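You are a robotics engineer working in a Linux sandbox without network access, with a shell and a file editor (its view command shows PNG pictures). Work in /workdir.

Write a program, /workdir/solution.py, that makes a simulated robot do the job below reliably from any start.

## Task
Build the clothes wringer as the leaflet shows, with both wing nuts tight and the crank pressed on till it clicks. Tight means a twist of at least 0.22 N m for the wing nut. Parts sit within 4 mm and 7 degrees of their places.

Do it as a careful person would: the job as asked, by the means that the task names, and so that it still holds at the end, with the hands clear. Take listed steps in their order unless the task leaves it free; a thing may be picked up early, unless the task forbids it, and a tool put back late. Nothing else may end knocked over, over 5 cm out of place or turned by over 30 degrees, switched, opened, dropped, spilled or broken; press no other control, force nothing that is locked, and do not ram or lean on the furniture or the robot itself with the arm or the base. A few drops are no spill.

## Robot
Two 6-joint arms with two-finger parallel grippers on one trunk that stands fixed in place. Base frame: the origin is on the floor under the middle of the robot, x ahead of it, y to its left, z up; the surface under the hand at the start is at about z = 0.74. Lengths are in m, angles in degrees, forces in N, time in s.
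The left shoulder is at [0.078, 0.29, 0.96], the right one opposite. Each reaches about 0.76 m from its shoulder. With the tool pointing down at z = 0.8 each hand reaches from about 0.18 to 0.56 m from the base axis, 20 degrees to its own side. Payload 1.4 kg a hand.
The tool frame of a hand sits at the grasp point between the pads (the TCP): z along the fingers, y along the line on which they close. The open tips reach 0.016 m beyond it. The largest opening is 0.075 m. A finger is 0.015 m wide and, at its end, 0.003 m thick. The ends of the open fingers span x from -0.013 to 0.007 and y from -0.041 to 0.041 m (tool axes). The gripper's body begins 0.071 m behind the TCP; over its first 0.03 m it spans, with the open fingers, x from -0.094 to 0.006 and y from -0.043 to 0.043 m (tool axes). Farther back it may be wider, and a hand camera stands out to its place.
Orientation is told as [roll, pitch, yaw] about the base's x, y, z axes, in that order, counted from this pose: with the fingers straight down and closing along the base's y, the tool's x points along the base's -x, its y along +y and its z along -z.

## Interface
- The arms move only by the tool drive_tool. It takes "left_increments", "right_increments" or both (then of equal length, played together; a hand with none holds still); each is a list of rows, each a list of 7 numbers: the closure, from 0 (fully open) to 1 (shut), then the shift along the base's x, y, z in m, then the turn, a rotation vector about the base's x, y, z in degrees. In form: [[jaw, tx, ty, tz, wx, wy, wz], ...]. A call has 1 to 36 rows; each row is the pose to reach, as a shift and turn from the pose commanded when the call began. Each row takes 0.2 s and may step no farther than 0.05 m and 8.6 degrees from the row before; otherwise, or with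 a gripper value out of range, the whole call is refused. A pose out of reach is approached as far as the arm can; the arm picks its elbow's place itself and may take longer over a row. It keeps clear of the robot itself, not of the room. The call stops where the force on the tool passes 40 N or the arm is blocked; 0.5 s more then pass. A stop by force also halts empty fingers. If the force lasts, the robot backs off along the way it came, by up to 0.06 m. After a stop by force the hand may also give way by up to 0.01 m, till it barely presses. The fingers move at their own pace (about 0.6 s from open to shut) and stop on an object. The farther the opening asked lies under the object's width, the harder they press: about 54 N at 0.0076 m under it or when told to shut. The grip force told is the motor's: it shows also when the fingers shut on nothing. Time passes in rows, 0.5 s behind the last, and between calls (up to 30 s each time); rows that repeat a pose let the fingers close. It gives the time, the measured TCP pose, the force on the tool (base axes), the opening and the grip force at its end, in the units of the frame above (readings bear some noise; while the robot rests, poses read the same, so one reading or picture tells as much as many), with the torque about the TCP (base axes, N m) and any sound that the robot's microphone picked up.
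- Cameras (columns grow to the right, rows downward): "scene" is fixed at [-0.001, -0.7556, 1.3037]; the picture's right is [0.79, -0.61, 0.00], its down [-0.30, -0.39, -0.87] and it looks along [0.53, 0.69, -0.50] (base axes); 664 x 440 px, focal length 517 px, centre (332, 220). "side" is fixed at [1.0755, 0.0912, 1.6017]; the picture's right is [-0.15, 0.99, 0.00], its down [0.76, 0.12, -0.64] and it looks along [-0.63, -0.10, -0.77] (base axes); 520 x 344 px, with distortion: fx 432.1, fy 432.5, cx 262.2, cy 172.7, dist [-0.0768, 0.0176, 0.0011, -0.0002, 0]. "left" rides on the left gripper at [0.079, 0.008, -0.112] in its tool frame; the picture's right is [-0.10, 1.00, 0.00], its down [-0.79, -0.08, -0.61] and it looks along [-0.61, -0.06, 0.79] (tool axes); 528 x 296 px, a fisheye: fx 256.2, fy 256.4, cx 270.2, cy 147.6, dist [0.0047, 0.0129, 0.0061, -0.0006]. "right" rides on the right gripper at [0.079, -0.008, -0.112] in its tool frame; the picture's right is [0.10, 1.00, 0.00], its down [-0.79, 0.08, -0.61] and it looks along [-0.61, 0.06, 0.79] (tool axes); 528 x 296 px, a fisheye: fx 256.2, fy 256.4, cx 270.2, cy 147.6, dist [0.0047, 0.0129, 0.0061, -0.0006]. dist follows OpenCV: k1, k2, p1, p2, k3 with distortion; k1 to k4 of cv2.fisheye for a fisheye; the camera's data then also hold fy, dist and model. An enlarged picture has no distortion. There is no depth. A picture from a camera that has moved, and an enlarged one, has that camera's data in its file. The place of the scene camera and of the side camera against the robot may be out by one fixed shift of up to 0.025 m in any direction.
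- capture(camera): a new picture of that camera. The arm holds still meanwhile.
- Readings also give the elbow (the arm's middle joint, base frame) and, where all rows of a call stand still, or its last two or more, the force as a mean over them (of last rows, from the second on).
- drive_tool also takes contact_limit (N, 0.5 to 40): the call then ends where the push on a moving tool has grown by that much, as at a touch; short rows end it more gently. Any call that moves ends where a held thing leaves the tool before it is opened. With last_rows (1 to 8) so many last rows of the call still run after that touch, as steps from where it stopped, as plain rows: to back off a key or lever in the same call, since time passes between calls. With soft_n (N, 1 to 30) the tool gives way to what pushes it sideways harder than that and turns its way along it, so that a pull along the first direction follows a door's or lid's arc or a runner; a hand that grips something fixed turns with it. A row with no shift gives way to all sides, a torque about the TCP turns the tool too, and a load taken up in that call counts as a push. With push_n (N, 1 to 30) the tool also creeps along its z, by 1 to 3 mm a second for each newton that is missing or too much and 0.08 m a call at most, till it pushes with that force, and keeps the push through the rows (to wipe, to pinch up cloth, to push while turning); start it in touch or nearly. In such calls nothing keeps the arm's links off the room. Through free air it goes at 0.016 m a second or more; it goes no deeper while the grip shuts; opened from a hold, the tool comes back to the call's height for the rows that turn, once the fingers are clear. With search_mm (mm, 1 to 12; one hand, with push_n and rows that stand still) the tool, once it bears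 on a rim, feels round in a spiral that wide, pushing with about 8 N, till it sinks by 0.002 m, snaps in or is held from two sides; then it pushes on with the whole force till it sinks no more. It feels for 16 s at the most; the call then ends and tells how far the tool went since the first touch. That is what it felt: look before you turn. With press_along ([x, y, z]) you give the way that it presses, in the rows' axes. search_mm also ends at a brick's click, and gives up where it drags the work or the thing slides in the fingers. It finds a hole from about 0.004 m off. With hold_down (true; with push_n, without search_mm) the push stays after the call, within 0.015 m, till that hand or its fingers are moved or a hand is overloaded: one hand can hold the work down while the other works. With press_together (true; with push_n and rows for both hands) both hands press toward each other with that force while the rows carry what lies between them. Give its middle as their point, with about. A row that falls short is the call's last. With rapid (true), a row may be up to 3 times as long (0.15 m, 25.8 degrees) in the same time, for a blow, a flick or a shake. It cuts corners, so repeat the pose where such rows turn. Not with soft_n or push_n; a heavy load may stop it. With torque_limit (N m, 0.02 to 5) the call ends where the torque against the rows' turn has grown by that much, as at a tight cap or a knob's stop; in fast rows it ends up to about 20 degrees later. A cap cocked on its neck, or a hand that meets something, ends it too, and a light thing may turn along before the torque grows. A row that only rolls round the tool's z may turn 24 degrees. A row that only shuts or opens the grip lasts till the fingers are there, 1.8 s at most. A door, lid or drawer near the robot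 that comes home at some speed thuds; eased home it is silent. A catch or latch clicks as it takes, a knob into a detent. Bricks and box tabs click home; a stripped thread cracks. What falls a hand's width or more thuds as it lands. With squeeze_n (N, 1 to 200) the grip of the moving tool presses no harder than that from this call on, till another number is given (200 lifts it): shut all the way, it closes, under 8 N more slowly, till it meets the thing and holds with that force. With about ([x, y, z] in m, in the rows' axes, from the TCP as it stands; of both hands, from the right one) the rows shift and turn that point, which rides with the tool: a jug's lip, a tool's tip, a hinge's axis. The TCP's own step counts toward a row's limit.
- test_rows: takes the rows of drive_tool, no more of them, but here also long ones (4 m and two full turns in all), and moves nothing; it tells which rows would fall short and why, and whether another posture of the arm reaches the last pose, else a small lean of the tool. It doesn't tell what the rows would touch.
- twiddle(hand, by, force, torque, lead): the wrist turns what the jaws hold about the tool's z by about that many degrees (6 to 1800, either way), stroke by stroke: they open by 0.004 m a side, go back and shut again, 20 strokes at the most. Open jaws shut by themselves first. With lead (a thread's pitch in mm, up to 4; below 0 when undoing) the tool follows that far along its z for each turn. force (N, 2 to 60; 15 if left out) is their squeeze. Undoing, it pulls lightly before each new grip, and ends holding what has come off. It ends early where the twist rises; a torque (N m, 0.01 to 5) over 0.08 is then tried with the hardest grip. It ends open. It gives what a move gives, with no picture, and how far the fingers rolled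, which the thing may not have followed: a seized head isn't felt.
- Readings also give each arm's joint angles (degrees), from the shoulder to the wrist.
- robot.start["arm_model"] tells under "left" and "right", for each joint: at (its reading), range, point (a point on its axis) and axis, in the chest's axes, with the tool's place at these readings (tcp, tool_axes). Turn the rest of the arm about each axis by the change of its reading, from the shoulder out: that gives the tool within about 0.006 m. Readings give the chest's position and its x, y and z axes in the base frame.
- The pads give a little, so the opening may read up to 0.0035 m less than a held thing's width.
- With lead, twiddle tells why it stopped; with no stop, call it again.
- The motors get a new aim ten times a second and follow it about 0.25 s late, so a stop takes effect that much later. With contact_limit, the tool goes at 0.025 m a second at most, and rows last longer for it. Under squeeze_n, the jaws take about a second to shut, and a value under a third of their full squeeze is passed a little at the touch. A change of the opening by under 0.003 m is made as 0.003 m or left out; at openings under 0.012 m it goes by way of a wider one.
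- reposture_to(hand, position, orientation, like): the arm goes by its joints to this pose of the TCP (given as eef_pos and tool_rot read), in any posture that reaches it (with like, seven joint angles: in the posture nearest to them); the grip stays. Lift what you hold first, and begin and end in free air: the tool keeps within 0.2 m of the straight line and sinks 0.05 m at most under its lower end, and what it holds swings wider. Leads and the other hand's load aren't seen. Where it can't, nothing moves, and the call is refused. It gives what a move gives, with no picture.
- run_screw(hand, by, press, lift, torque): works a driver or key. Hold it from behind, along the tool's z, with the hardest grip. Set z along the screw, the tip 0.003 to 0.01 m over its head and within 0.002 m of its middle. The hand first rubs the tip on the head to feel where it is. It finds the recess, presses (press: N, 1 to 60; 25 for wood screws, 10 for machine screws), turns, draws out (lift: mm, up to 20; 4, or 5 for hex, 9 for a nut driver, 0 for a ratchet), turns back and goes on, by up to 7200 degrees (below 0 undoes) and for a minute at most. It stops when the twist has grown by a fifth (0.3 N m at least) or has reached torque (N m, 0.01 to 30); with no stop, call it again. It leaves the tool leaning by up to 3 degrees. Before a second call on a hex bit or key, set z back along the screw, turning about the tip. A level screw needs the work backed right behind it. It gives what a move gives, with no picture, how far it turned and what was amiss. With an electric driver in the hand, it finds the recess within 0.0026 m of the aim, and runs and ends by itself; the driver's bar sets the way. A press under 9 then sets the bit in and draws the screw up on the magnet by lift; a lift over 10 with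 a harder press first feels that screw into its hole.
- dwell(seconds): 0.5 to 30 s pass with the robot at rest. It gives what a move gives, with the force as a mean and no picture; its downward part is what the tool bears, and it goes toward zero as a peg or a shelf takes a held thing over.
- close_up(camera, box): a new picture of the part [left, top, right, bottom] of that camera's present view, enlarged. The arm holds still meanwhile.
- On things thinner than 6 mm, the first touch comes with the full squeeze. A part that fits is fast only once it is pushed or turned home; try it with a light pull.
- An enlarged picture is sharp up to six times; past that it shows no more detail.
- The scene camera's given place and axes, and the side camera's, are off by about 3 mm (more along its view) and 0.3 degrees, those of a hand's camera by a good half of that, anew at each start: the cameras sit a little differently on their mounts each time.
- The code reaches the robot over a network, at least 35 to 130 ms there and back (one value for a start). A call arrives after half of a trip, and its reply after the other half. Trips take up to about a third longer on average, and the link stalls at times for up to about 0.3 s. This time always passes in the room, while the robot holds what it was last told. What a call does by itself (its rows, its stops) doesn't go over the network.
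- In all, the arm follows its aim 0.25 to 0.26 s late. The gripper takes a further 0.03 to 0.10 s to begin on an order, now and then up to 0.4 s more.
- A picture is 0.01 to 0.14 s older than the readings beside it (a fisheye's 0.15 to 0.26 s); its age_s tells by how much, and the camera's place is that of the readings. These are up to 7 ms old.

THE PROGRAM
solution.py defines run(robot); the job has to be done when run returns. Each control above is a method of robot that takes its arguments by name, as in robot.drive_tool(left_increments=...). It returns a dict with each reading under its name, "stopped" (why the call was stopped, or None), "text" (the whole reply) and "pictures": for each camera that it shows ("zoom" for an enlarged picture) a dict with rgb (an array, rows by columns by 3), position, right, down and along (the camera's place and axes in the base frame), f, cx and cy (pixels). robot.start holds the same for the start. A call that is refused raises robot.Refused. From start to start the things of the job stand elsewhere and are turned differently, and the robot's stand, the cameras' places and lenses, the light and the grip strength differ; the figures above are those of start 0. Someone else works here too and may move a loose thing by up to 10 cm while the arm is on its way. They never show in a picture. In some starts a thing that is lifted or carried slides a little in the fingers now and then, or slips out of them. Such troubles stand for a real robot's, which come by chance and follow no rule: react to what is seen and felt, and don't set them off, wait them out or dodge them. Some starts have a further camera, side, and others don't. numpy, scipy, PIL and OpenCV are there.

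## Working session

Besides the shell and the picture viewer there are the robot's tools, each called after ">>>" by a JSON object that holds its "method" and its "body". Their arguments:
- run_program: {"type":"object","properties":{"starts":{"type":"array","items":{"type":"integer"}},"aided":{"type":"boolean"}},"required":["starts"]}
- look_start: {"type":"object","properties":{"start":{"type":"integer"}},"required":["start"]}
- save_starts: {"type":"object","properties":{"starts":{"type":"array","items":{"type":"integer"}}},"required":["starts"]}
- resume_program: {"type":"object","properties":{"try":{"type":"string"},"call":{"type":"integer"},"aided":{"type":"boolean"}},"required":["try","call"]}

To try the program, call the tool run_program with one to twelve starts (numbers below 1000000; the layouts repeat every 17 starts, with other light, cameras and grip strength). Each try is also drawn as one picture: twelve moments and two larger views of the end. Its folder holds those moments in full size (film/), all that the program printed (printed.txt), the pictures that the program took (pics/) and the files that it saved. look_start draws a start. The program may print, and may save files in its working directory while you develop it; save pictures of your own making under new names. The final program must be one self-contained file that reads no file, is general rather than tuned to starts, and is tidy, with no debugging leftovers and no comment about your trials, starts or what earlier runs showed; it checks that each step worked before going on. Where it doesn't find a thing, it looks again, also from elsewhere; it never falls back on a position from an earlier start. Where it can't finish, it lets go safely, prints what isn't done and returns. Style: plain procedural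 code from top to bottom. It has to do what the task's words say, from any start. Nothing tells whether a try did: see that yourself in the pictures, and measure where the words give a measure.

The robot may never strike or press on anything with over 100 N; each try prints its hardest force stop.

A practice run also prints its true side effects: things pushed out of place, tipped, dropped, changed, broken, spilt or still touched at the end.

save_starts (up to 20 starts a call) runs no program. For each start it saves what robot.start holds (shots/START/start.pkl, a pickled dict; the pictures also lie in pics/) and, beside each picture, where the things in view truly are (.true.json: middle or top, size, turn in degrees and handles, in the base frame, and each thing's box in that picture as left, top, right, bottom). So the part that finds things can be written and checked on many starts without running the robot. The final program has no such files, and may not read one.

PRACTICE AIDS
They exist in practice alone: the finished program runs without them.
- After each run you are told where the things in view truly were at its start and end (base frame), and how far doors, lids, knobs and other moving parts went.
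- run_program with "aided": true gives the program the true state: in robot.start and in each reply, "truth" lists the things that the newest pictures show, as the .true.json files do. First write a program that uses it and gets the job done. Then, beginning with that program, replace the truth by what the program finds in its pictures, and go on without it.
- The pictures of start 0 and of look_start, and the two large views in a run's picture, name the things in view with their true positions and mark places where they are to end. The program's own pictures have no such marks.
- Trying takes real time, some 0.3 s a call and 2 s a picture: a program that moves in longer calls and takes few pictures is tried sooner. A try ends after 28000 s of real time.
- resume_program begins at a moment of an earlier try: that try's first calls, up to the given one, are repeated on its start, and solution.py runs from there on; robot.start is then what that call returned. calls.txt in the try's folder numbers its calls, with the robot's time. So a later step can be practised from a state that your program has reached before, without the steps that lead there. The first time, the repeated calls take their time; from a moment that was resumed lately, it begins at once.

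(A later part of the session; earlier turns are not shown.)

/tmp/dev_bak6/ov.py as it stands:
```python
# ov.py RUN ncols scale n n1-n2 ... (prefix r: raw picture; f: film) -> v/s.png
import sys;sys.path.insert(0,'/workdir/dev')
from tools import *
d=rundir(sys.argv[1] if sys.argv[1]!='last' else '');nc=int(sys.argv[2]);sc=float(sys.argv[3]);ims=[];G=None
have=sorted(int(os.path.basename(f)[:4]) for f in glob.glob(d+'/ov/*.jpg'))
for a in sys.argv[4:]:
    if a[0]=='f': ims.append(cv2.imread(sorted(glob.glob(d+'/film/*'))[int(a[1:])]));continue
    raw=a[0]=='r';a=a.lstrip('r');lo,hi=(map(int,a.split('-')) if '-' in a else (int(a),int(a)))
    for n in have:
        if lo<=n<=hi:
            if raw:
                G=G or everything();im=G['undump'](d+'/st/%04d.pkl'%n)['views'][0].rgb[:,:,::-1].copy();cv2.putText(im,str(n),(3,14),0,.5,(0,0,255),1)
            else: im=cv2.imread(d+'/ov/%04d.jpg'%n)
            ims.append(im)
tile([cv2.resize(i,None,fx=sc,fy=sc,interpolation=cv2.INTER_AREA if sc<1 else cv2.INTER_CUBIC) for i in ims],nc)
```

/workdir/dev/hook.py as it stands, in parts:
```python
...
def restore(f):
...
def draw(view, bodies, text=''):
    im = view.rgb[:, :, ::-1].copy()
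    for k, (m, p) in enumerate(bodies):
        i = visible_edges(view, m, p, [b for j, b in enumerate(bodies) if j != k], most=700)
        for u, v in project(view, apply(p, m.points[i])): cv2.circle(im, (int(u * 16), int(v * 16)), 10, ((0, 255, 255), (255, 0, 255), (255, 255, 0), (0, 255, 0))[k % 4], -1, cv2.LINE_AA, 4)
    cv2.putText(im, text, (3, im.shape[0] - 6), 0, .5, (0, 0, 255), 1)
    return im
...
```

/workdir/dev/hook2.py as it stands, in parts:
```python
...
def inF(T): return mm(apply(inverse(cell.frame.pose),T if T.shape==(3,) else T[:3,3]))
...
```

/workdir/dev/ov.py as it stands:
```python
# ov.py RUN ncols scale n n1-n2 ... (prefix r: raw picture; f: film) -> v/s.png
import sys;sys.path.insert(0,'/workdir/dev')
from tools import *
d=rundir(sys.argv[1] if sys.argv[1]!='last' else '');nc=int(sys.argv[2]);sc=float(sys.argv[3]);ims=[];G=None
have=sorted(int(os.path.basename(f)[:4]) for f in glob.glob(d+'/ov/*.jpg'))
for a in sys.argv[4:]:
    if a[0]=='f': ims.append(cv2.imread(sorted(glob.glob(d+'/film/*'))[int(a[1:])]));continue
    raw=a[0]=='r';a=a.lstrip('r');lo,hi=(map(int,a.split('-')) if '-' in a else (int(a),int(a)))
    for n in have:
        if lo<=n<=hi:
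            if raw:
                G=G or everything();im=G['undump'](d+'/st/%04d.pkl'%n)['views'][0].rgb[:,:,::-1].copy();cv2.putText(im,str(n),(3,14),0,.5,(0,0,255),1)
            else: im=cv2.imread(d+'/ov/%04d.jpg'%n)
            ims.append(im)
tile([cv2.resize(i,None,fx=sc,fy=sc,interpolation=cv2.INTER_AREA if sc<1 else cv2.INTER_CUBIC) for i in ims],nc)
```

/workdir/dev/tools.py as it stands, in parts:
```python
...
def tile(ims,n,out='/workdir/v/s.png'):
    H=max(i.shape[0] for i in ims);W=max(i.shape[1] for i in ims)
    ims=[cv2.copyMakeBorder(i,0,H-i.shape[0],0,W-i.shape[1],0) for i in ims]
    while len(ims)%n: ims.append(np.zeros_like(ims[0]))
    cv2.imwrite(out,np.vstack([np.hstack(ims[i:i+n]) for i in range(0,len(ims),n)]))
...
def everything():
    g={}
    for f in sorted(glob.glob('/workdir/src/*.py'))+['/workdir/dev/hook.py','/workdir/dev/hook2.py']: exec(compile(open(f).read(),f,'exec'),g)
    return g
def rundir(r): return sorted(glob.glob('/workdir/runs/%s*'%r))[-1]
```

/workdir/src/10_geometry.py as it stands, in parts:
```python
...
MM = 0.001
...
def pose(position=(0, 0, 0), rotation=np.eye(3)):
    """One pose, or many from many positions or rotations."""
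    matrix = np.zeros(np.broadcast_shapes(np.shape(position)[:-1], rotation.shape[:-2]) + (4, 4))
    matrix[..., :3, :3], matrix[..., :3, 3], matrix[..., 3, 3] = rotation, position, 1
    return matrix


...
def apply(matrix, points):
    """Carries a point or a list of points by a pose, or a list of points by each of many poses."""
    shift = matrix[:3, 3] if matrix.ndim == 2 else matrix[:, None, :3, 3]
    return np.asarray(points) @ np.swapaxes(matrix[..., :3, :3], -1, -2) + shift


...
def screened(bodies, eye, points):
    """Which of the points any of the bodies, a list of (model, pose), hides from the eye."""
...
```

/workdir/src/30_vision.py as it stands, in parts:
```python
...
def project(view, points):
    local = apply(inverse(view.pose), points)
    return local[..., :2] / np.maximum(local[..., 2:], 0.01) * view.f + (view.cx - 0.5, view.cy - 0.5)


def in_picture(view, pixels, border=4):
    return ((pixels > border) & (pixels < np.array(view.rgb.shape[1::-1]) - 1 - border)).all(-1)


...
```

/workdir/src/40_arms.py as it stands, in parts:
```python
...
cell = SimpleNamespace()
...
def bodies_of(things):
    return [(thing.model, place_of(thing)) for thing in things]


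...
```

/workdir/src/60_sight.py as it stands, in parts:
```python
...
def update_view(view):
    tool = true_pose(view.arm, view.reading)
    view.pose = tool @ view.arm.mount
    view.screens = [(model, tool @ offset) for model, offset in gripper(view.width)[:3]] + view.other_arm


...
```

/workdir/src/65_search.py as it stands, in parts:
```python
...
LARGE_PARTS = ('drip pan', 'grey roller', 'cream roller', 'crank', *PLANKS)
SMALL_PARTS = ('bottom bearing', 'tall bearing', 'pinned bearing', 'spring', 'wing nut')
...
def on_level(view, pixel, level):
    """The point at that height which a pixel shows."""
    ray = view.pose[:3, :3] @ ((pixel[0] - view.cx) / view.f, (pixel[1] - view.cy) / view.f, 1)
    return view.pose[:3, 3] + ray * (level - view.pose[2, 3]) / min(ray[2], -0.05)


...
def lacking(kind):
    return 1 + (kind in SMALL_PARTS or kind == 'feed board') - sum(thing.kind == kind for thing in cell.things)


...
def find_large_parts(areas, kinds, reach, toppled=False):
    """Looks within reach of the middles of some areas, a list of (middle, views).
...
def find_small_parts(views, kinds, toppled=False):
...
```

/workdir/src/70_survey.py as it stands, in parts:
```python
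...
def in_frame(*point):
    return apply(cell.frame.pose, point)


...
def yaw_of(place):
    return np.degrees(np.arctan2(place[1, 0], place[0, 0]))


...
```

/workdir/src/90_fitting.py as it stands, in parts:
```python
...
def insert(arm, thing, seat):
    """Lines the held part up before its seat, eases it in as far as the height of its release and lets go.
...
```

```bash
cd /workdir; for d in runs/041_*; do echo $d $(stat -c '%y' $d/solution.py | cut -c12-19) $(stat -c '%y' $d/out.txt | cut -c12-19) $(tail -1 $d/out.txt); done; nproc; free -g | head -2; cat dev/build.py; cat dev/tools.py | head -60; ls dev; wc -l dev/*.py
```

```text
runs/041_start17 03:35:06 04:07:13 [714 1227s] END wall 1925 cpu 291
runs/041_start18 03:35:05 03:49:37 [245 481s] END wall 871 cpu 165
runs/041_start19 03:35:45 04:05:55 [716 1422s] END wall 1808 cpu 432
runs/041_start23 03:35:45 03:54:52 [403 820s] END wall 1145 cpu 257
runs/041_start25 03:35:06 03:45:37 [217 411s] END wall 629 cpu 141
runs/041_start26 03:35:06 03:42:34 [112 225s] END wall 446 cpu 100
2
               total        used        free      shared  buff/cache   available
Mem:               3           0           3           0           0           3
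import sys,glob
# usage: build.py final | [experiment.py] [resume-checkpoint]
src=''.join(open(f).read() for f in sorted(glob.glob('/workdir/src/*.py')))
args=sys.argv[1:]
if args!=['final']:
    src+=open('/workdir/dev/hook.py').read()+open('/workdir/dev/hook2.py').read()
    ck=[a for a in args if ':' in a];R=None
    if ck:
        run,n=ck[0].split(':');R=glob.glob('/workdir/runs/%s*/st/*%04d.pkl'%(run,int(n)));R=sorted(R)[-1];print(R)
    src+=f'RESUME={R!r}\n'
    for a in args:
        if a.endswith('.py'): src+=open('/workdir/dev/'+a).read()
compile(src,'solution.py','exec');open('/workdir/solution.py','w').write(src)
import sys,os,json,glob,pickle,time
def load(*names):
    g={}
    for n in names: exec(compile(open(glob.glob(f'/workdir/src/{n}*.py')[0]).read(),n,'exec'),g)
    return g
import numpy as np,cv2
def pic(run,n):
    f=glob.glob('/workdir/runs/%03d_*/pics/%03d_*.png'%(run,n))[0]
    d=json.load(open(f[:-3]+'json'));d['rgb']=cv2.imread(f)[:,:,::-1].copy();return d
def overlay(G,view,bodies,scale=1.5,screens=(),cols=((0,255,255),(255,0,255),(0,0,255),(255,255,0)),text=''):
    im=cv2.resize(view.rgb[:,:,::-1],None,fx=scale,fy=scale,interpolation=cv2.INTER_CUBIC)
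    for k,(m,p) in enumerate(bodies):
        i=G['visible_edges'](view,m,p,list(screens)+[b for j,b in enumerate(bodies) if j!=k],most=3000)
        px=(G['project'](view,G['apply'](p,m.points[i]))+.5)*scale-.5
        for u,v in px: cv2.circle(im,(int(u*16),int(v*16)),12,cols[k%len(cols)],-1,cv2.LINE_AA,4)
    cv2.putText(im,text,(3,14),0,.5,(0,255,0),1)
    return im
def tile(ims,n,out='/workdir/v/s.png'):
    H=max(i.shape[0] for i in ims);W=max(i.shape[1] for i in ims)
    ims=[cv2.copyMakeBorder(i,0,H-i.shape[0],0,W-i.shape[1],0) for i in ims]
    while len(ims)%n: ims.append(np.zeros_like(ims[0]))
    cv2.imwrite(out,np.vstack([np.hstack(ims[i:i+n]) for i in range(0,len(ims),n)]))
def truth(s):
    T={}
    for f in glob.glob(f'/workdir/shots/{s}/pics/*.true.json'):
        for t in json.load(open(f))['things']: T[(t['name'],tuple(t['centre']))]=t
    return list(T.values())
def everything():
    g={}
    for f in sorted(glob.glob('/workdir/src/*.py'))+['/workdir/dev/hook.py','/workdir/dev/hook2.py']: exec(compile(open(f).read(),f,'exec'),g)
    return g
def rundir(r): return sorted(glob.glob('/workdir/runs/%s*'%r))[-1]
arm_err.py
arm_fit.py
armerr.pkl
build.py
cal_big.py
cal_board.py
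cal_frame.py
cal_frame2.py
cal_pan.py
cal_small.py
cal_spring.py
cal_spring2.py
dims.py
dims2.py
dry.sh
e1.py
e2.py
e3.py
e4.py
e5.py
ex.py
fake.py
fake2.py
fing.py
fing2.py
frameP.pkl
hook.py
hook2.py
kin.py
kin_.py
lg.sh
ov.py
play.py
sheet.py
sub.py
t1.py
t10.py
t11.py
t12.py
t13.py
t14.py
t15.py
t16.py
t17.py
t18.py
t19.py
t2.py
t20.py
t3.py
t4.py
t5.py
t6.py
t7.py
t8.py
t9.py
tools.py
tri.py
x1.py
x2.py
x3.py
x4.py
x5.py
x6.py
x7.py
   21 dev/arm_err.py
   43 dev/arm_fit.py
   13 dev/build.py
   37 dev/cal_big.py
   13 dev/cal_board.py
   23 dev/cal_frame.py
   30 dev/cal_frame2.py
   24 dev/cal_pan.py
   43 dev/cal_small.py
   26 dev/cal_spring.py
   28 dev/cal_spring2.py
   27 dev/dims.py
   33 dev/dims2.py
   16 dev/e1.py
   33 dev/e2.py
   28 dev/e3.py
   27 dev/e4.py
   29 dev/e5.py
   53 dev/ex.py
   37 dev/fake.py
    5 dev/fake2.py
   19 dev/fing.py
   28 dev/fing2.py
   89 dev/hook.py
   35 dev/hook2.py
   39 dev/kin.py
   29 dev/kin_.py
   15 dev/ov.py
   10 dev/play.py
   23 dev/sheet.py
   14 dev/sub.py
   21 dev/t1.py
    5 dev/t10.py
   17 dev/t11.py
   24 dev/t12.py
   19 dev/t13.py
   17 dev/t14.py
   19 dev/t15.py
   18 dev/t16.py
   12 dev/t17.py
   13 dev/t18.py
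   13 dev/t19.py
   11 dev/t2.py
   11 dev/t20.py
   13 dev/t3.py
   17 dev/t4.py
    7 dev/t5.py
    7 dev/t6.py
   23 dev/t7.py
    5 dev/t8.py
   18 dev/t9.py
   32 dev/tools.py
   17 dev/tri.py
   20 dev/x1.py
   20 dev/x2.py
   10 dev/x3.py
    6 dev/x4.py
   12 dev/x5.py
   22 dev/x6.py
   39 dev/x7.py
 1358 total
```

```bash
cd /workdir; python3 dev/ov.py 041_start23 4 0.7 21-35
```

```text
(no output)
```

View /workdir/v/s.png

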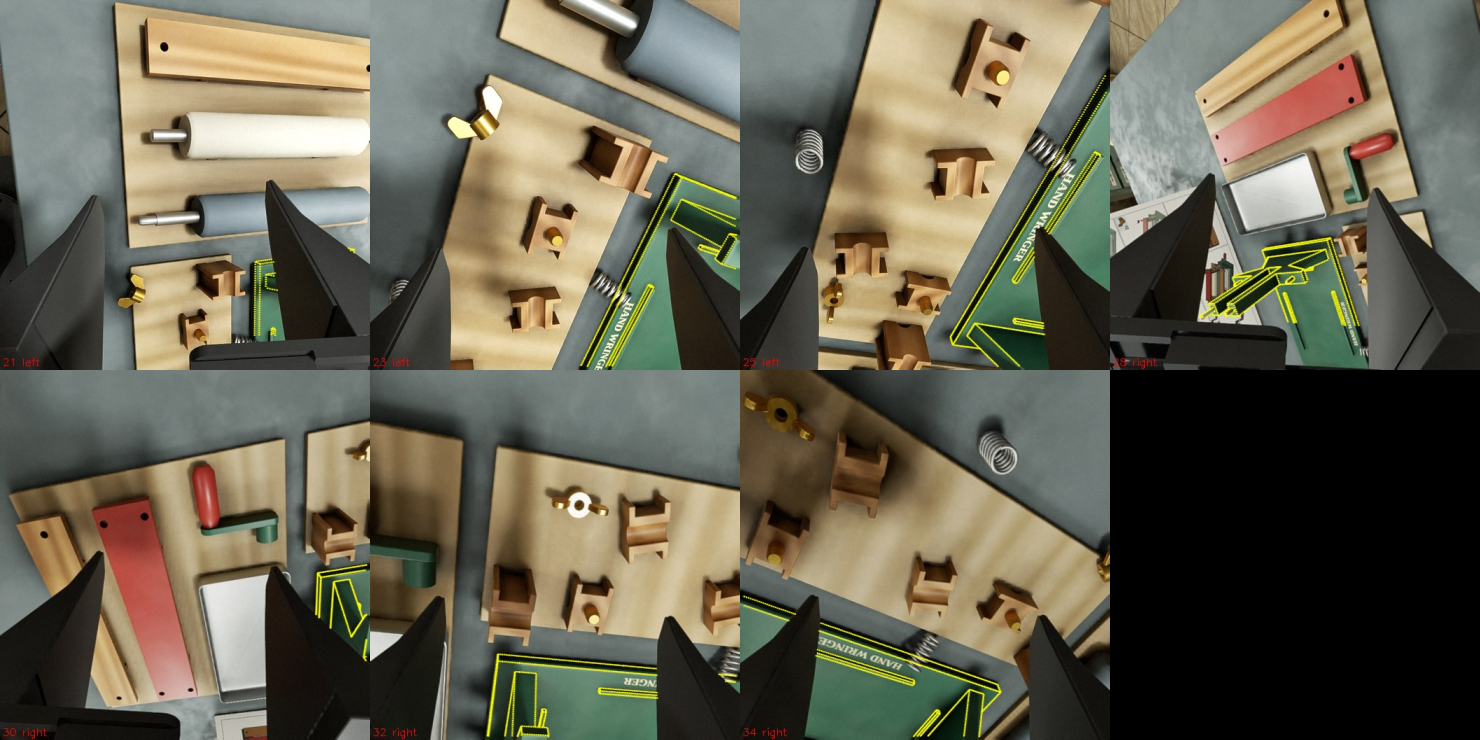

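```bash
cd /workdir; cat dev/hook.py dev/hook2.py; du -sh runs; df -h /workdir | tail -1; ls runs | tr '\n' ' '
```

```text
# ================= DEV HOOK (not part of the final program)
import sys, os, pickle, time, io, json, traceback
np.set_printoptions(suppress=True, precision=2, linewidth=200)
DEV = SimpleNamespace(calls=0, t=0.0, n=0, pending=None, truth={}, t0=time.time(), quiet=False)
_NAMED = {id(m): k for k, m in {**MODELS, 'FRAME': FRAME, 'HAND': HAND, 'CAMERA': CAMERA, 'STAND': STAND, 'WRIST': WRIST, 'FOREARM': FOREARM, 'LEAFLET': LEAFLET, 'F1': FINGERS[1], 'F-1': FINGERS[-1]}.items()}
_BYNAME = {**MODELS, 'FRAME': FRAME, 'HAND': HAND, 'CAMERA': CAMERA, 'STAND': STAND, 'WRIST': WRIST, 'FOREARM': FOREARM, 'LEAFLET': LEAFLET, 'F1': FINGERS[1], 'F-1': FINGERS[-1]}
class _P(pickle.Pickler):
    def persistent_id(self, o):
        if isinstance(o, Proxy): return 'robot'
        if isinstance(o, np.ndarray) and o.ndim == 3 and o.dtype == np.float32: return 'none'
        if isinstance(o, np.ndarray) and o.shape == (296, 528, 3): return 'lens'
        return _NAMED.get(id(o))
class _U(pickle.Unpickler):
    def persistent_load(self, k): return np.zeros((296, 528, 3), np.uint8) if k == 'lens' else _BYNAME.get(k)
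def dump(o, f):
    with open(f, 'wb') as h: _P(h).dump(o)
def undump(f): return _U(open(f, 'rb')).load()
def restore(f):
    d = undump(f); vars(cell).clear(); vars(cell).update(d['cell'])
    for a in cell.arms: vars(a).setdefault('tried', []); vars(a).setdefault('thrusts', []); vars(a).setdefault('sent', a.command)
    for t in cell.things: vars(t).setdefault('borne', 0.0); vars(t).setdefault('home', t.pose); vars(t).setdefault('spins', np.zeros(12))
    vars(cell).setdefault('sounds', '')
    vars(cell).setdefault('last_seen', np.array([.35, 0, .76]))
    for v in d.get('views', []):
        v.tones = cv2.GaussianBlur(np.log(v.rgb.astype(np.float32) + 25), (0, 0), 0.7); v.responses = {}
    return d
def fresh_seats():
    old = cell.seats; cell.seats = leaflet_seats()
    for a, b in zip(old, cell.seats): vars(b).update({k: v for k, v in vars(a).items() if k in ('part', 'done', 'goal', 'height', 'aside')})
def log(*a): print(f'[{DEV.calls} {DEV.t:.0f}s]', *a)
def mm(v): return np.round(np.asarray(v) * 1e3, 1)
def rel(a, b):
    s, w = difference(a, b); return f'{mm(s)} {np.round(w, 1)}'
class Proxy:
    def __init__(s, r): s.r = r; s.start = r.start; s.Refused = r.Refused
    def __getattr__(s, name):
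        def f(**k):
            r = getattr(s.r, name)(**k); DEV.calls += 1; DEV.t = r.get('time_s', DEV.t); DEV.reply = r
            if r.get('truth'): DEV.truth = r['truth']
            if r.get('stopped'): log('STOPPED', r['stopped'])
            for line in r.get('text', '').split('\n'):
                if any(w in line.lower() for w in ('sound', 'heard', 'click', 'thud', 'crack', 'out of reach')): log('SOUND', line[:200])
            return r
        return f
def draw(view, bodies, text=''):
    im = view.rgb[:, :, ::-1].copy()
    for k, (m, p) in enumerate(bodies):
        i = visible_edges(view, m, p, [b for j, b in enumerate(bodies) if j != k], most=700)
        for u, v in project(view, apply(p, m.points[i])): cv2.circle(im, (int(u * 16), int(v * 16)), 10, ((0, 255, 255), (255, 0, 255), (255, 255, 0), (0, 255, 0))[k % 4], -1, cv2.LINE_AA, 4)
    cv2.putText(im, text, (3, im.shape[0] - 6), 0, .5, (0, 0, 255), 1)
    return im
def flush_view():
    if DEV.pending is not None:
        n, view = DEV.pending; DEV.pending = None
        cv2.imwrite(f'ov/{n:04d}.jpg', draw(view, bodies_of(cell.things), f'{n} {view.arm.name}'), [1, 88])
def _wrap(name, before=None, after=None):
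    if name not in globals(): return
    f = globals()[name]
    def g(*a, **k):
        if before: before(*a, **k)
        r = f(*a, **k)
        if after: after(r, *a, **k)
        return r
    globals()[name] = g
def _snapped(view, *a, **k):
    DEV.pending = (DEV.calls, view); dump(dict(cell=vars(cell), views=[view]), f'st/{DEV.calls:04d}.pkl')
def _fitted(fit, view, thing, *a, **k):
    if not DEV.quiet: log(' fit', view.arm.name[0], thing.kind, f'{fit.score:.2f} n{fit.count:.0f} x{fit.twist @ fit.weight @ fit.twist:.0f} e{fit.evidence:.0f}' + ('' if fit.doubt is cell.doubt else ' BOLD'), mm(fit.twist[:3]), np.round(np.degrees(fit.twist[3:]), 1))
def checkpoint(tag):
    flush_view(); dump(dict(cell=vars(cell), calls=DEV.calls), f'st/ck{DEV.calls:04d}.pkl'); log('== CK', tag, f'wall {time.time() - DEV.t0:.0f} cpu {time.process_time():.0f}')
def hooks():
    _wrap('snap', lambda *a, **k: flush_view(), _snapped)
    _wrap('drive', lambda *a, **k: flush_view())
    _wrap('fit_in', None, _fitted)
    _wrap('settle', None, lambda r, arm, target, *a, **k: log(' settle', arm.name[0], rel(true_pose(arm), target)))
    if 'more_hooks' in globals(): more_hooks()
_run = globals().get('run')
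def run(robot):
    sys.stdout = open('out.txt', 'w', buffering=1); os.makedirs('ov', exist_ok=True); os.makedirs('st', exist_ok=True)
    hooks(); robot = Proxy(robot)
    try:
        if RESUME:
            d = restore(RESUME); cell.robot = robot; fresh_seats(); DEV.calls = d.get('calls') or int(RESUME[-8:-4])
        globals().get('experiment', _run)(robot)
    except Exception:
        traceback.print_exc(file=sys.stdout)
    flush_view(); log('END', f'wall {time.time() - DEV.t0:.0f} cpu {time.process_time():.0f}')
def say(T):
    z=T[:3,2];return f'tilt{np.degrees(np.arccos(-z[2])):.0f} yaw{np.degrees(np.arctan2(z[1],z[0])):.0f}'
def inF(T): return mm(apply(inverse(cell.frame.pose),T if T.shape==(3,) else T[:3,3]))
def tilt_of(thing,seat):
    return np.round(min((difference(inverse(cell.frame.pose)@place_of(thing),seat.place@y)[1] for y in symmetries(thing.kind)),key=np.linalg.norm),1)
def vs_truth(thing):
    T=DEV.truth if isinstance(DEV.truth,list) else DEV.truth.get('things',[])
    C=[np.array(t['centre']) for t in T if t['name'].split()[-1]==thing.kind.split()[-1]];F=[np.array(t['centre']) for t in T if 'frame' in t['name']]
    if F: DEV.F=F[0]
    if not C or not hasattr(DEV,'F'): return ''
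    m=middle_of(thing)-middle_of(cell.frame)+DEV.F;return 'err'+str(mm(min((m-c for c in C),key=np.linalg.norm)))
def more_hooks():
    _wrap('take',lambda arm,thing,grip:log('TAKE',arm.name[0],thing.kind,inF(middle_of(thing)),f'w{grip.widths[0]*1e3:.0f}',say(place_of(thing)@grip.poses[0]),mm(apply(grip.poses[0],PAD_SPOT))),
          lambda r,arm,thing,grip:log(' took',f'{arm.width*1e3:.1f}',vs_truth(thing),rel(inverse(thing.pose),grip.poses[0])) if r else log(' REPLAN'))
    _wrap('set_down',lambda arm,thing,place:log('SETDOWN',inF(place),say(place@inverse(thing.pose))))
    _wrap('pass_on',lambda arm,thing,place,grip:log('PASS',mm(place[:3,3]),difference(place,np.eye(4))[1],say(place@inverse(thing.pose))))
    _wrap('insert',lambda arm,thing,seat:log('INSERT',arm.name[0],thing.kind,mm(seat.place[:3,3]),f'h{seat.height*1e3:.0f}',say(cell.frame.pose@seat.goal@inverse(thing.pose))),
          lambda r,arm,thing,seat,*a:log(' ended at',mm(thing.pose[:3,3]),difference(thing.pose,np.eye(4))[1]))
    _wrap('measure',None,lambda r,cams,thing,seat,level,*a:cams and log(' M',''.join(c.name[0] for c in cams),'' if thing.kind in r else 'UNSEEN','' if 'frame' in r else 'NOFRAME',f'L{level*1e3:.0f}',inF(place_of(thing)),tilt_of(thing,seat),'v',np.round([vagueness(seat,doubt_against_frame(thing,p)) for p in site_points(seat,level)],1),vs_truth(thing),'F',np.round(thing.holder.force) if thing.holder in cell.arms else ''))
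    _wrap('survey',None,lambda r:(log('survey lacks',[k for k in SMALL_PARTS+LARGE_PARTS+('parts board',) if lacking(k)]),checkpoint('survey')))
    _wrap('fill',None,lambda r,seat:checkpoint(seat.kind))
    _wrap('swing',None,lambda r,arm,nut,h,**k:arm.opening==0 and log('  swing',round(h),round(heading_of(arm),1),mm(arm.width),arm.force,arm.torque))
    _wrap('stroke',lambda arm,nut,end:log(' STROKE',mm(nut.pose[:3,3]),round(yaw_of(place_of(nut))),rel(true_pose(arm),swing_pose(nut,heading_of(arm))),round(heading_of(arm))))
    _wrap('sits',None,lambda r,seat,cams:log(' sits',r,mm(offsets(seat.part,seat,0)).tolist()))
    _wrap('push',None,lambda r,arm,f:log('  push',arm.name[0],np.round(np.linalg.norm(f)),inF(apply(true_pose(arm),FINGERTIPS)),arm.force))
    _wrap('touch',None,lambda r,arm,*a:log('TOUCH',arm.name[0],say(true_pose(arm)),inF(apply(true_pose(arm),FINGERTIPS))))
    for name in ('search','recover','put_away','find_shaft'): _wrap(name,lambda *a,name=name:log(name.upper()))
    _wrap('drive',None,_driven)
    _wrap('route',None,lambda r,arm,goal,worst=0:r is None and worst>1000 and dump(dict(cell=vars(cell),goal=goal,arm=arm),('st' if os.path.isdir('st') else '/tmp')+f'/noway{DEV.calls:04d}.pkl'))
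    _wrap('start_thread',None,lambda r,arm,*a:log(' caught',r,arm.force,arm.torque))
def _driven(r,arm,commands,*a,**k):
    if os.path.isdir('st') and not r:
        caller=[f.name for f in traceback.extract_stack(limit=7) if f.name in('settle','follow')]
        if caller and len(commands)>2:
            with open('sag.txt','a') as h: print(caller[-1],arm.side,sum(t.borne for t in held_by(arm)),*np.round(np.r_[arm.joints,joints_for(arm,arm.command),arm.play,arm.sag],3),file=h)
4.7G	runs
/dev/vda        252G  6.3G   75G   8% /
002_start0 003_start0 004_start0 005_start0 005_start6 006_start14 007_start1 008_start1 009_start1 010_start15 010_start2 010_start6 010_start7 010_start8 010_start9 011_start0 012_start0 013_start0 014_start0 015_start0 016_start0 017_start0 018_start0 019_start0 020_start0 021_start0 022_start0 023_start0 024_start0 025_start0 026_start0 027_start0 028_start0 029_start0 030_start0 031_start0 032_start0 033_start0 034_start0 035_start0 036_start0 037_start0 038_start2 038_start4 038_start9 039_start2 040_start2 041_start17 041_start18 041_start19 041_start23 041_start25 041_start26 
```

```bash
cd /workdir; cat > dev/sv.py <<'EOF'
# sv.py RUN : replay the survey's finding offline
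import sys;sys.path.insert(0,'/workdir/dev')
from tools import *
g=everything();globals().update(g)
def load_survey(run):
    d=rundir(run);fs=sorted(glob.glob(d+'/st/0*.pkl'))
    end=int([l for l in open(d+'/out.txt') if 'SEARCH' in l or 'survey lacks' in l][0][1:].split()[0])
    fs=[f for f in fs if int(f[-8:-4])<=end][-8:]
    views=[restore(f)['views'][0] for f in fs]
    for v in views: v.arm=cell.arms[v.arm.name=='right'];update_view(v)
    cell.things=[cell.frame]
    return views
if __name__=='__main__':
    views=load_survey(sys.argv[1])
    acc=g['accept']
    def accept2(finds):
        for f in sorted(finds,key=lambda f:-f.evidence)[:14]: print('  ',f.kind,f'e{f.evidence:.0f} s{f.score:.2f} n{f.sightings}',inF(f.middle),round(yaw_of(f.place)))
        acc(finds);print('->',[t.kind for t in cell.things])
    g['accept']=accept2
    beside=[views[0:2],views[4:6]];before=views[2:4]+views[6:8]
    t=time.time()
    find_large_parts([(in_frame(-0.165, 0, 0), before)], ['parts board'], 0.06)
    find_large_parts([(in_frame(-0.07, 0.32 * arm.side, 0), v) for arm, v in zip(cell.arms, beside)], LARGE_PARTS, 0.17)
    print(time.time()-t)
    tile([draw(v,bodies_of(cell.things)) for v in beside[0]+beside[1]],2)
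EOF
python3 dev/sv.py 041_start23
```

```text
   parts board e326 s0.85 n4 [-163.3    1.3   -4.6] 0
   parts board e292 s0.83 n4 [-168.1   -0.4    8.7] 1
   parts board e292 s0.88 n4 [-165.5   -0.3   -1. ] 0
   parts board e261 s0.84 n4 [-163.5    9.8   -4. ] 0
   parts board e260 s0.82 n4 [-163.6   -8.3   -3.6] 0
   parts board e259 s0.82 n4 [-163.6   -8.3   -3.5] 0
   parts board e259 s0.85 n4 [-163.3   22.6   -4.3] 0
   parts board e237 s0.80 n4 [-163.6  -32.3   -3.9] 0
   parts board e235 s0.80 n4 [-163.6  -41.5   -4. ] 0
   parts board e211 s0.75 n4 [-167.9  -20.6    7.8] 1
   parts board e1 s0.00 n0 [-173.    -3.9    3.3] -3
-> ['frame', 'parts board']
-> ['frame', 'parts board']
   cream roller e184 s0.77 n2 [-61.9 296.7  27.3] 91
   cream roller e178 s0.73 n2 [-61.  296.9  30.4] 91
   cream roller e178 s0.72 n2 [-61.  296.9  30.3] 91
   drip pan e168 s0.87 n2 [  -0.8 -239.7   18.5] 91
   drip pan e168 s0.88 n2 [  -1.2 -237.9   18.2] 91
   drip pan e162 s0.85 n2 [  -0.7 -239.8   18.4] 91
   cream roller e157 s0.76 n2 [-61.5 296.6  27.6] 91
   drip pan e156 s0.80 n2 [ -12.7 -239.4   24.9] 91
   cream roller e156 s0.69 n2 [-55.  216.3  30.5] 91
   drip pan e156 s0.82 n2 [ -16.5 -237.8   15.8] 90
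   cream roller e155 s0.69 n2 [-49.6 217.3  31.4] 91
   drip pan e153 s0.78 n2 [ -12.5 -239.9   24.8] 91
   crank e146 s0.73 n2 [-177.  -237.7   20.5] -176
   crank e143 s0.74 n2 [-177.5 -237.4   19.9] -172
-> ['frame', 'parts board', 'cream roller', 'drip pan', 'crank']
   bridge e442 s0.84 n2 [ -60.5 -347.1   23.2] 91
   bridge e442 s0.84 n2 [ -60.5 -347.1   23.2] 91
   bridge e442 s0.84 n2 [ -60.8 -348.4   22.3] 90
   bridge e441 s0.84 n2 [ -60.7 -348.4   22.2] 90
   feed board e283 s0.84 n2 [-61.3 375.8  20.7] 91
   feed board e279 s0.84 n2 [-63.5 375.5  19.7] 91
   feed board e271 s0.77 n2 [-61.6 376.   21.5] 91
   feed board e269 s0.78 n2 [ -61.6 -431.    22.6] 90
   feed board e269 s0.78 n2 [ -61.4 -431.2   22.1] 91
   feed board e268 s0.79 n2 [ -61.  -429.2   24.3] 91
   feed board e76 s0.00 n0 [ -61.  -418.1   20.3] 82
   feed board e71 s0.70 n2 [-11.5 374.6  14. ] 91
   feed board e67 s0.49 n2 [ -60.5 -428.4   22.9] 88
   feed board e65 s0.58 n2 [  -1.  -431.    22.7] 90
-> ['frame', 'parts board', 'cream roller', 'drip pan', 'crank', 'bridge', 'feed board', 'feed board']
22.79748511314392
```

View /workdir/v/s.png

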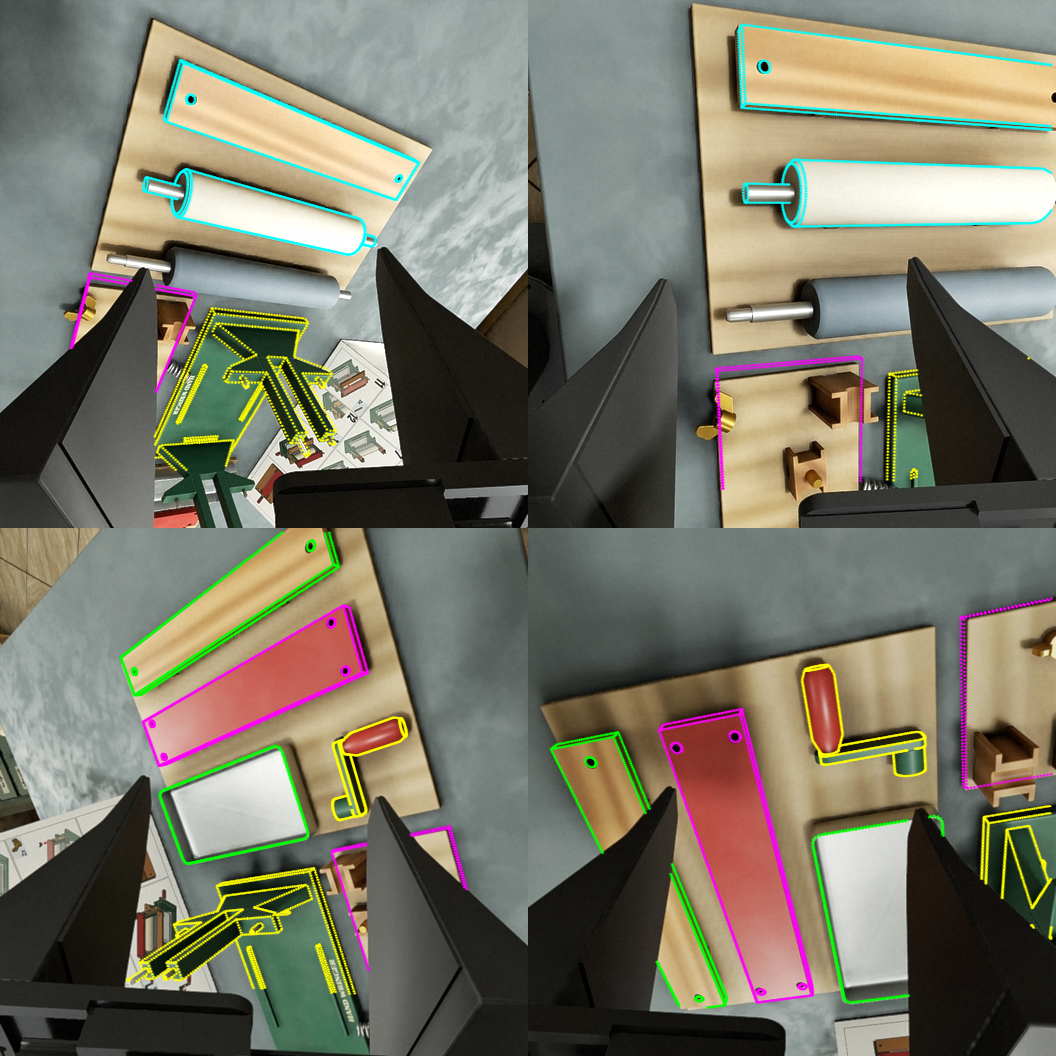

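```bash
cd /workdir; cat > /tmp/sv2.py <<'EOF'
import sys;sys.path.insert(0,'/workdir/dev')
from sv import *
NOM={'drip pan':(0,-240),'grey roller':(-60,217),'cream roller':(-60,297),'crank':(-177,-238),'bridge':(-60,-348),'feed board':(-61,376)}
for run in sys.argv[1:]:
    views=load_survey(run);print(run)
    for kind,(x,y) in NOM.items():
        vs=views[0:2] if y>0 else views[4:6]
        out=[]
        for v in vs:
            if kind=='crank': pts=apply(cell.frame.pose,np.array([[-205,-265,19],[-195,-265,19],[-215,-265,19]])*MM)
            else: pts=apply(cell.frame.pose,np.array([[x+d,y,{'grey roller':35,'cream roller':35}.get(kind,15)] for d in range(-80,81,20)])*MM)
            px=project(v,pts);px=px[in_picture(v,px)&~screened(v.screens,v.pose[:3,3],pts)]
            if len(px)==0: continue
            r,g_,b=np.median([v.tones[round(row),round(c)] for c,row in px],axis=0)
            out.append(f'{g_:.2f}({g_-np.median(v.tones[...,1]):+.2f}) {r-g_:+.2f} {g_-b:+.2f}')
        if kind!='crank': print('   ',kind[:6],' | '.join(out))
EOF
python3 /tmp/sv2.py 038_start2 038_start4 038_start9 041_start17 041_start18 041_start19 041_start23 041_start25 041_start26 | sort -s -k1,1 | grep -v '^0'
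```

```text
    bridge 5.13(+0.05) +0.32 +0.09 | 5.10(+0.10) +0.43 +0.12
    bridge 5.15(-0.01) +0.39 -0.01 | 5.06(+0.02) +0.45 +0.00
    bridge 5.17(+0.15) +0.25 +0.08 | 5.09(+0.12) +0.41 +0.12
    bridge 5.18(+0.13) +0.36 +0.12 | 5.06(+0.21) +0.47 +0.15
    bridge 4.92(-0.18) +0.58 +0.12 | 4.78(-0.16) +0.68 +0.14
    bridge 5.20(-0.07) +0.33 +0.03 | 5.05(+0.04) +0.46 +0.06
    bridge 4.87(-0.10) +0.55 +0.09 | 4.79(-0.06) +0.59 +0.09
    bridge 5.14(+0.26) +0.24 +0.09 | 4.79(-0.04) +0.52 +0.15
    bridge 5.04(+0.08) +0.40 +0.12 | 4.89(+0.04) +0.56 +0.14
    cream  5.52(+0.50) +0.01 +0.03 | 5.55(+0.60) +0.00 +0.03
    cream  5.51(+0.44) +0.03 +0.03 | 5.48(+0.46) +0.03 +0.03
    cream  5.55(+0.50) +0.06 +0.07 | 5.55(+0.49) +0.06 +0.06
    cream  5.53(+0.59) +0.03 +0.07 | 5.52(+0.70) +0.03 +0.08
    cream  5.56(+0.45) +0.03 +0.05 | 5.57(+0.55) +0.03 +0.05
    cream  5.63(+0.38) +0.00 -0.00 | 5.52(+0.48) +0.01 +0.01
    cream  5.63(+0.52) +0.00 +0.03 | 5.63(+0.49) +0.00 +0.04
    cream  5.54(+0.56) +0.04 +0.07 | 5.63(+0.63) +0.00 +0.05
    cream  5.52(+0.50) +0.07 +0.10 | 5.44(+0.53) +0.07 +0.10
    drip p 5.52(+0.44) -0.01 +0.02 | 5.63(+0.63) -0.01 -0.00
    drip p 5.63(+0.47) -0.01 -0.00 | 5.61(+0.57) -0.01 -0.02
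    drip p 5.49(+0.46) -0.00 +0.00 | 5.59(+0.61) -0.00 +0.00
    drip p 5.61(+0.56) +0.02 +0.04 | 5.63(+0.78) +0.00 +0.02
    drip p 5.52(+0.42) +0.03 +0.03 | 5.45(+0.52) +0.04 +0.03
    drip p 5.63(+0.36) -0.03 +0.00 | 5.62(+0.62) -0.04 -0.01
    drip p 5.45(+0.48) -0.01 +0.03 | 5.39(+0.54) -0.01 +0.02
    drip p 5.42(+0.55) +0.01 +0.02 | 5.41(+0.58) +0.01 +0.02
    drip p 5.51(+0.55) +0.02 +0.02 | 5.52(+0.68) +0.02 +0.02
    feed b 5.31(+0.29) +0.13 +0.25 | 5.35(+0.40) +0.14 +0.29
    feed b 5.27(+0.20) +0.17 +0.23 | 5.29(+0.26) +0.16 +0.29
    feed b 5.35(+0.29) +0.18 +0.26 | 5.28(+0.22) +0.22 +0.35
    feed b 5.30(+0.36) +0.17 +0.30 | 5.31(+0.49) +0.17 +0.36
    feed b 5.31(+0.19) +0.18 +0.31 | 5.40(+0.38) +0.14 +0.27
    feed b 5.46(+0.21) +0.15 +0.29 | 5.29(+0.25) +0.15 +0.28
    feed b 5.41(+0.31) +0.13 +0.23 | 5.32(+0.18) +0.18 +0.35
    feed b 5.35(+0.37) +0.16 +0.33 | 5.51(+0.50) +0.12 +0.28
    feed b 5.28(+0.27) +0.20 +0.30 | 5.11(+0.20) +0.25 +0.43
    grey r 5.25(+0.23) -0.03 -0.01 | 5.28(+0.33) -0.03 -0.02
    grey r 5.30(+0.23) -0.01 -0.01 | 5.29(+0.26) -0.00 -0.01
    grey r 5.27(+0.21) +0.01 +0.03 | 5.29(+0.22) +0.01 +0.03
    grey r 5.19(+0.25) +0.01 +0.02 | 5.17(+0.34) -0.00 +0.02
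    grey r 5.32(+0.20) -0.01 -0.00 | 5.33(+0.31) -0.01 -0.00
    grey r 5.50(+0.24) -0.04 -0.03 | 5.31(+0.28) -0.04 -0.03
    grey r 5.36(+0.25) -0.08 -0.02 | 5.33(+0.19) -0.07 -0.02
    grey r 5.25(+0.26) -0.02 +0.04 | 5.37(+0.36) -0.02 +0.03
    grey r 5.19(+0.18) +0.01 +0.06 | 5.08(+0.17) +0.01 +0.05
```

```bash
cd /workdir; cat > dev/se.py <<'EOF'
# se.py RUN a b [kinds to forget] : replay a search's finding offline on pictures a..b (in pairs)
import sys;sys.path.insert(0,'/workdir/dev')
from tools import *
g=everything();globals().update(g)
d=rundir(sys.argv[1]);a,b=map(int,sys.argv[2:4])
fs=[f for f in sorted(glob.glob(d+'/st/0*.pkl')) if a<=int(f[-8:-4])<=b]
acc=g['accept']
def accept2(finds):
    for f in sorted(finds,key=lambda f:-f.evidence)[:3]: print('    ',f.kind,f'e{f.evidence:.0f} s{f.score:.2f} n{f.sightings}',inF(f.middle),round(yaw_of(f.place)))
    n=len(cell.things);acc(finds)
    if len(cell.things)>n: print('  ->',[t.kind for t in cell.things[n:]])
g['accept']=accept2
ims=[]
for k in range(0,len(fs)-1,2):
    views=[restore(f)['views'][0] for f in fs[k:k+2]]
    for v in views: v.arm=cell.arms[v.arm.name=='right'];update_view(v)
    cell.things=[t for t in cell.things if not (t.kind in sys.argv[4:] and t.holder is None)]
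    spot=on_level(views[0],(264,264),cell.table+.02)
    print(fs[k][-8:-4],inF(spot),[k for k in SMALL_PARTS+LARGE_PARTS if lacking(k)])
    for toppled in (False, True): find_small_parts(views, SMALL_PARTS, toppled)
    find_large_parts([(spot, views)], LARGE_PARTS, 0.17, True)
    ims+=[draw(v,bodies_of(cell.things)) for v in views]
tile([cv2.resize(i,None,fx=.7,fy=.7) for i in ims],4)
EOF
(python3 dev/se.py 041_start23 36 71 > /tmp/a.txt; cp v/s.png v/a.png) & python3 dev/se.py 041_start19 36 48; wait; cat /tmp/a.txt
```

```text
0038 [-212.4  -52.7   18.7] ['grey roller']
     grey roller e18 s0.00 n0 [-201.2 -150.5   28.7] 80
     grey roller e17 s0.00 n0 [-201.3 -142.5   28.7] 84
     grey roller e4 s0.00 n0 [-201.2 -150.5   28.7] 88
0042 [-234.2  -22.7   18.6] ['grey roller']
     grey roller e-4 s0.00 n0 [-230.5  151.3   28.6] -84
     grey roller e-20 s0.00 n0 [-348.3  -14.2   28.6] 180
     grey roller e-20 s0.57 n2 [-349.7  111.4   19.1] 179
0046 [-96.  -24.3  18.5] ['grey roller']
     grey roller e42 s0.00 n0 [-132.1 -170.8   28.5] -76
     grey roller e23 s0.57 n2 [-137.1 -199.4   29.6] -88
     grey roller e12 s0.53 n1 [-129.7  153.5   28.2] -92
  -> ['grey roller']
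0037 [-165.1   10.8   19. ] ['spring', 'grey roller']
     spring e-2 s0.00 n0 [-100.3  107.4   20.1] -47
     spring e-2 s0.00 n0 [-101.8  107.4   20.1] 90
     spring e-2 s0.00 n0 [-101.8  107.4   20.1] -133
     spring e-2 s0.00 n0 [-100.3  107.4   20.1] -47
     spring e-2 s0.00 n0 [-101.8  107.4   20.1] 90
     spring e-2 s0.00 n0 [-101.8  107.4   20.1] -133
     grey roller e135 s0.55 n2 [-90.5  31.1  22.4] 1
     grey roller e134 s0.56 n2 [-91.1 -56.   23.1] -179
     grey roller e133 s0.55 n2 [-90.8 -14.1  22.6] -179
  -> ['grey roller']
0041 [-233.4   14.8   19.2] ['spring']
     spring e2 s0.00 n0 [-260.2   -0.1   20.5] 0
     spring e1 s0.00 n0 [-260.2   -0.1   20.5] 180
     spring e1 s0.00 n0 [-258.7   -1.7   20.5] 90
     spring e2 s0.00 n0 [-260.2   -0.1   20.5] 0
     spring e1 s0.00 n0 [-260.2   -0.1   20.5] 180
     spring e1 s0.00 n0 [-258.7   -1.7   20.5] 90
0045 [-102.9   14.8   19.1] ['spring']
     spring e-1 s0.00 n0 [-101.9   51.4   20.4] 90
     spring e-3 s0.00 n0 [-100.   105.5   20.2] -133
     spring e-3 s0.00 n0 [-103.5   49.9   20.4] -90
     spring e-1 s0.00 n0 [-101.9   51.4   20.4] 90
     spring e-3 s0.00 n0 [-100.   105.5   20.2] -133
     spring e-3 s0.00 n0 [-103.5   49.9   20.4] -90
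0049 [-230.8 -145.4   19.2] ['spring']
     spring e-6 s0.00 n0 [-340.3 -109.9   20.5] 90
     spring e-6 s0.00 n0 [-338.8 -109.9   20.5] 180
     spring e-7 s0.00 n0 [-338.8 -109.9   20.5] -90
     spring e-6 s0.00 n0 [-340.3 -109.9   20.5] 90
     spring e-6 s0.00 n0 [-338.8 -109.9   20.5] 180
     spring e-7 s0.00 n0 [-338.8 -109.9   20.5] -90
0054 [ -89.4 -150.8   19.2] ['spring']
     spring e0 s0.00 n0 [-103.7   26.6   20.4] -15
     spring e0 s0.00 n0 [-102.3   25.1   20.3] 137
     spring e0 s0.00 n0 [-102.3   23.6   20.3] -152
     spring e0 s0.00 n0 [-103.7   26.6   20.4] -15
     spring e0 s0.00 n0 [-102.3   25.1   20.3] 137
     spring e0 s0.00 n0 [-102.3   23.6   20.3] -152
0059 [-234.2  157.    19.3] ['spring']
     spring e2 s0.00 n0 [-336.2  106.1   20.5] -90
     spring e2 s0.00 n0 [-157.2  213.6   20.4] 118
     spring e2 s0.00 n0 [-336.2  106.1   20.5] 180
     spring e2 s0.00 n0 [-336.2  106.1   20.5] -90
     spring e2 s0.00 n0 [-157.2  213.6   20.4] 118
     spring e2 s0.00 n0 [-336.2  106.1   20.5] 180
0063 [-102.6  149.2   19.3] ['spring']
     spring e-5 s0.00 n0 [-103.5   57.2   20.6] 180
     spring e-5 s0.00 n0 [-105.    57.2   20.6] 0
     spring e-6 s0.00 n0 [-174.5  208.7   20.5] -15
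     spring e-5 s0.00 n0 [-103.5   57.2   20.6] 180
     spring e-5 s0.00 n0 [-105.    57.2   20.6] 0
     spring e-6 s0.00 n0 [-174.5  208.7   20.5] -15
0069 [41.3 14.2 19.4] ['spring']
     spring e10 s0.57 n2 [190.6  72.3  18.5] -162
     spring e8 s0.58 n2 [191.2  70.5  17. ] -78
     spring e6 s0.47 n2 [190.   81.4  24.4] -65
  -> ['spring']
```

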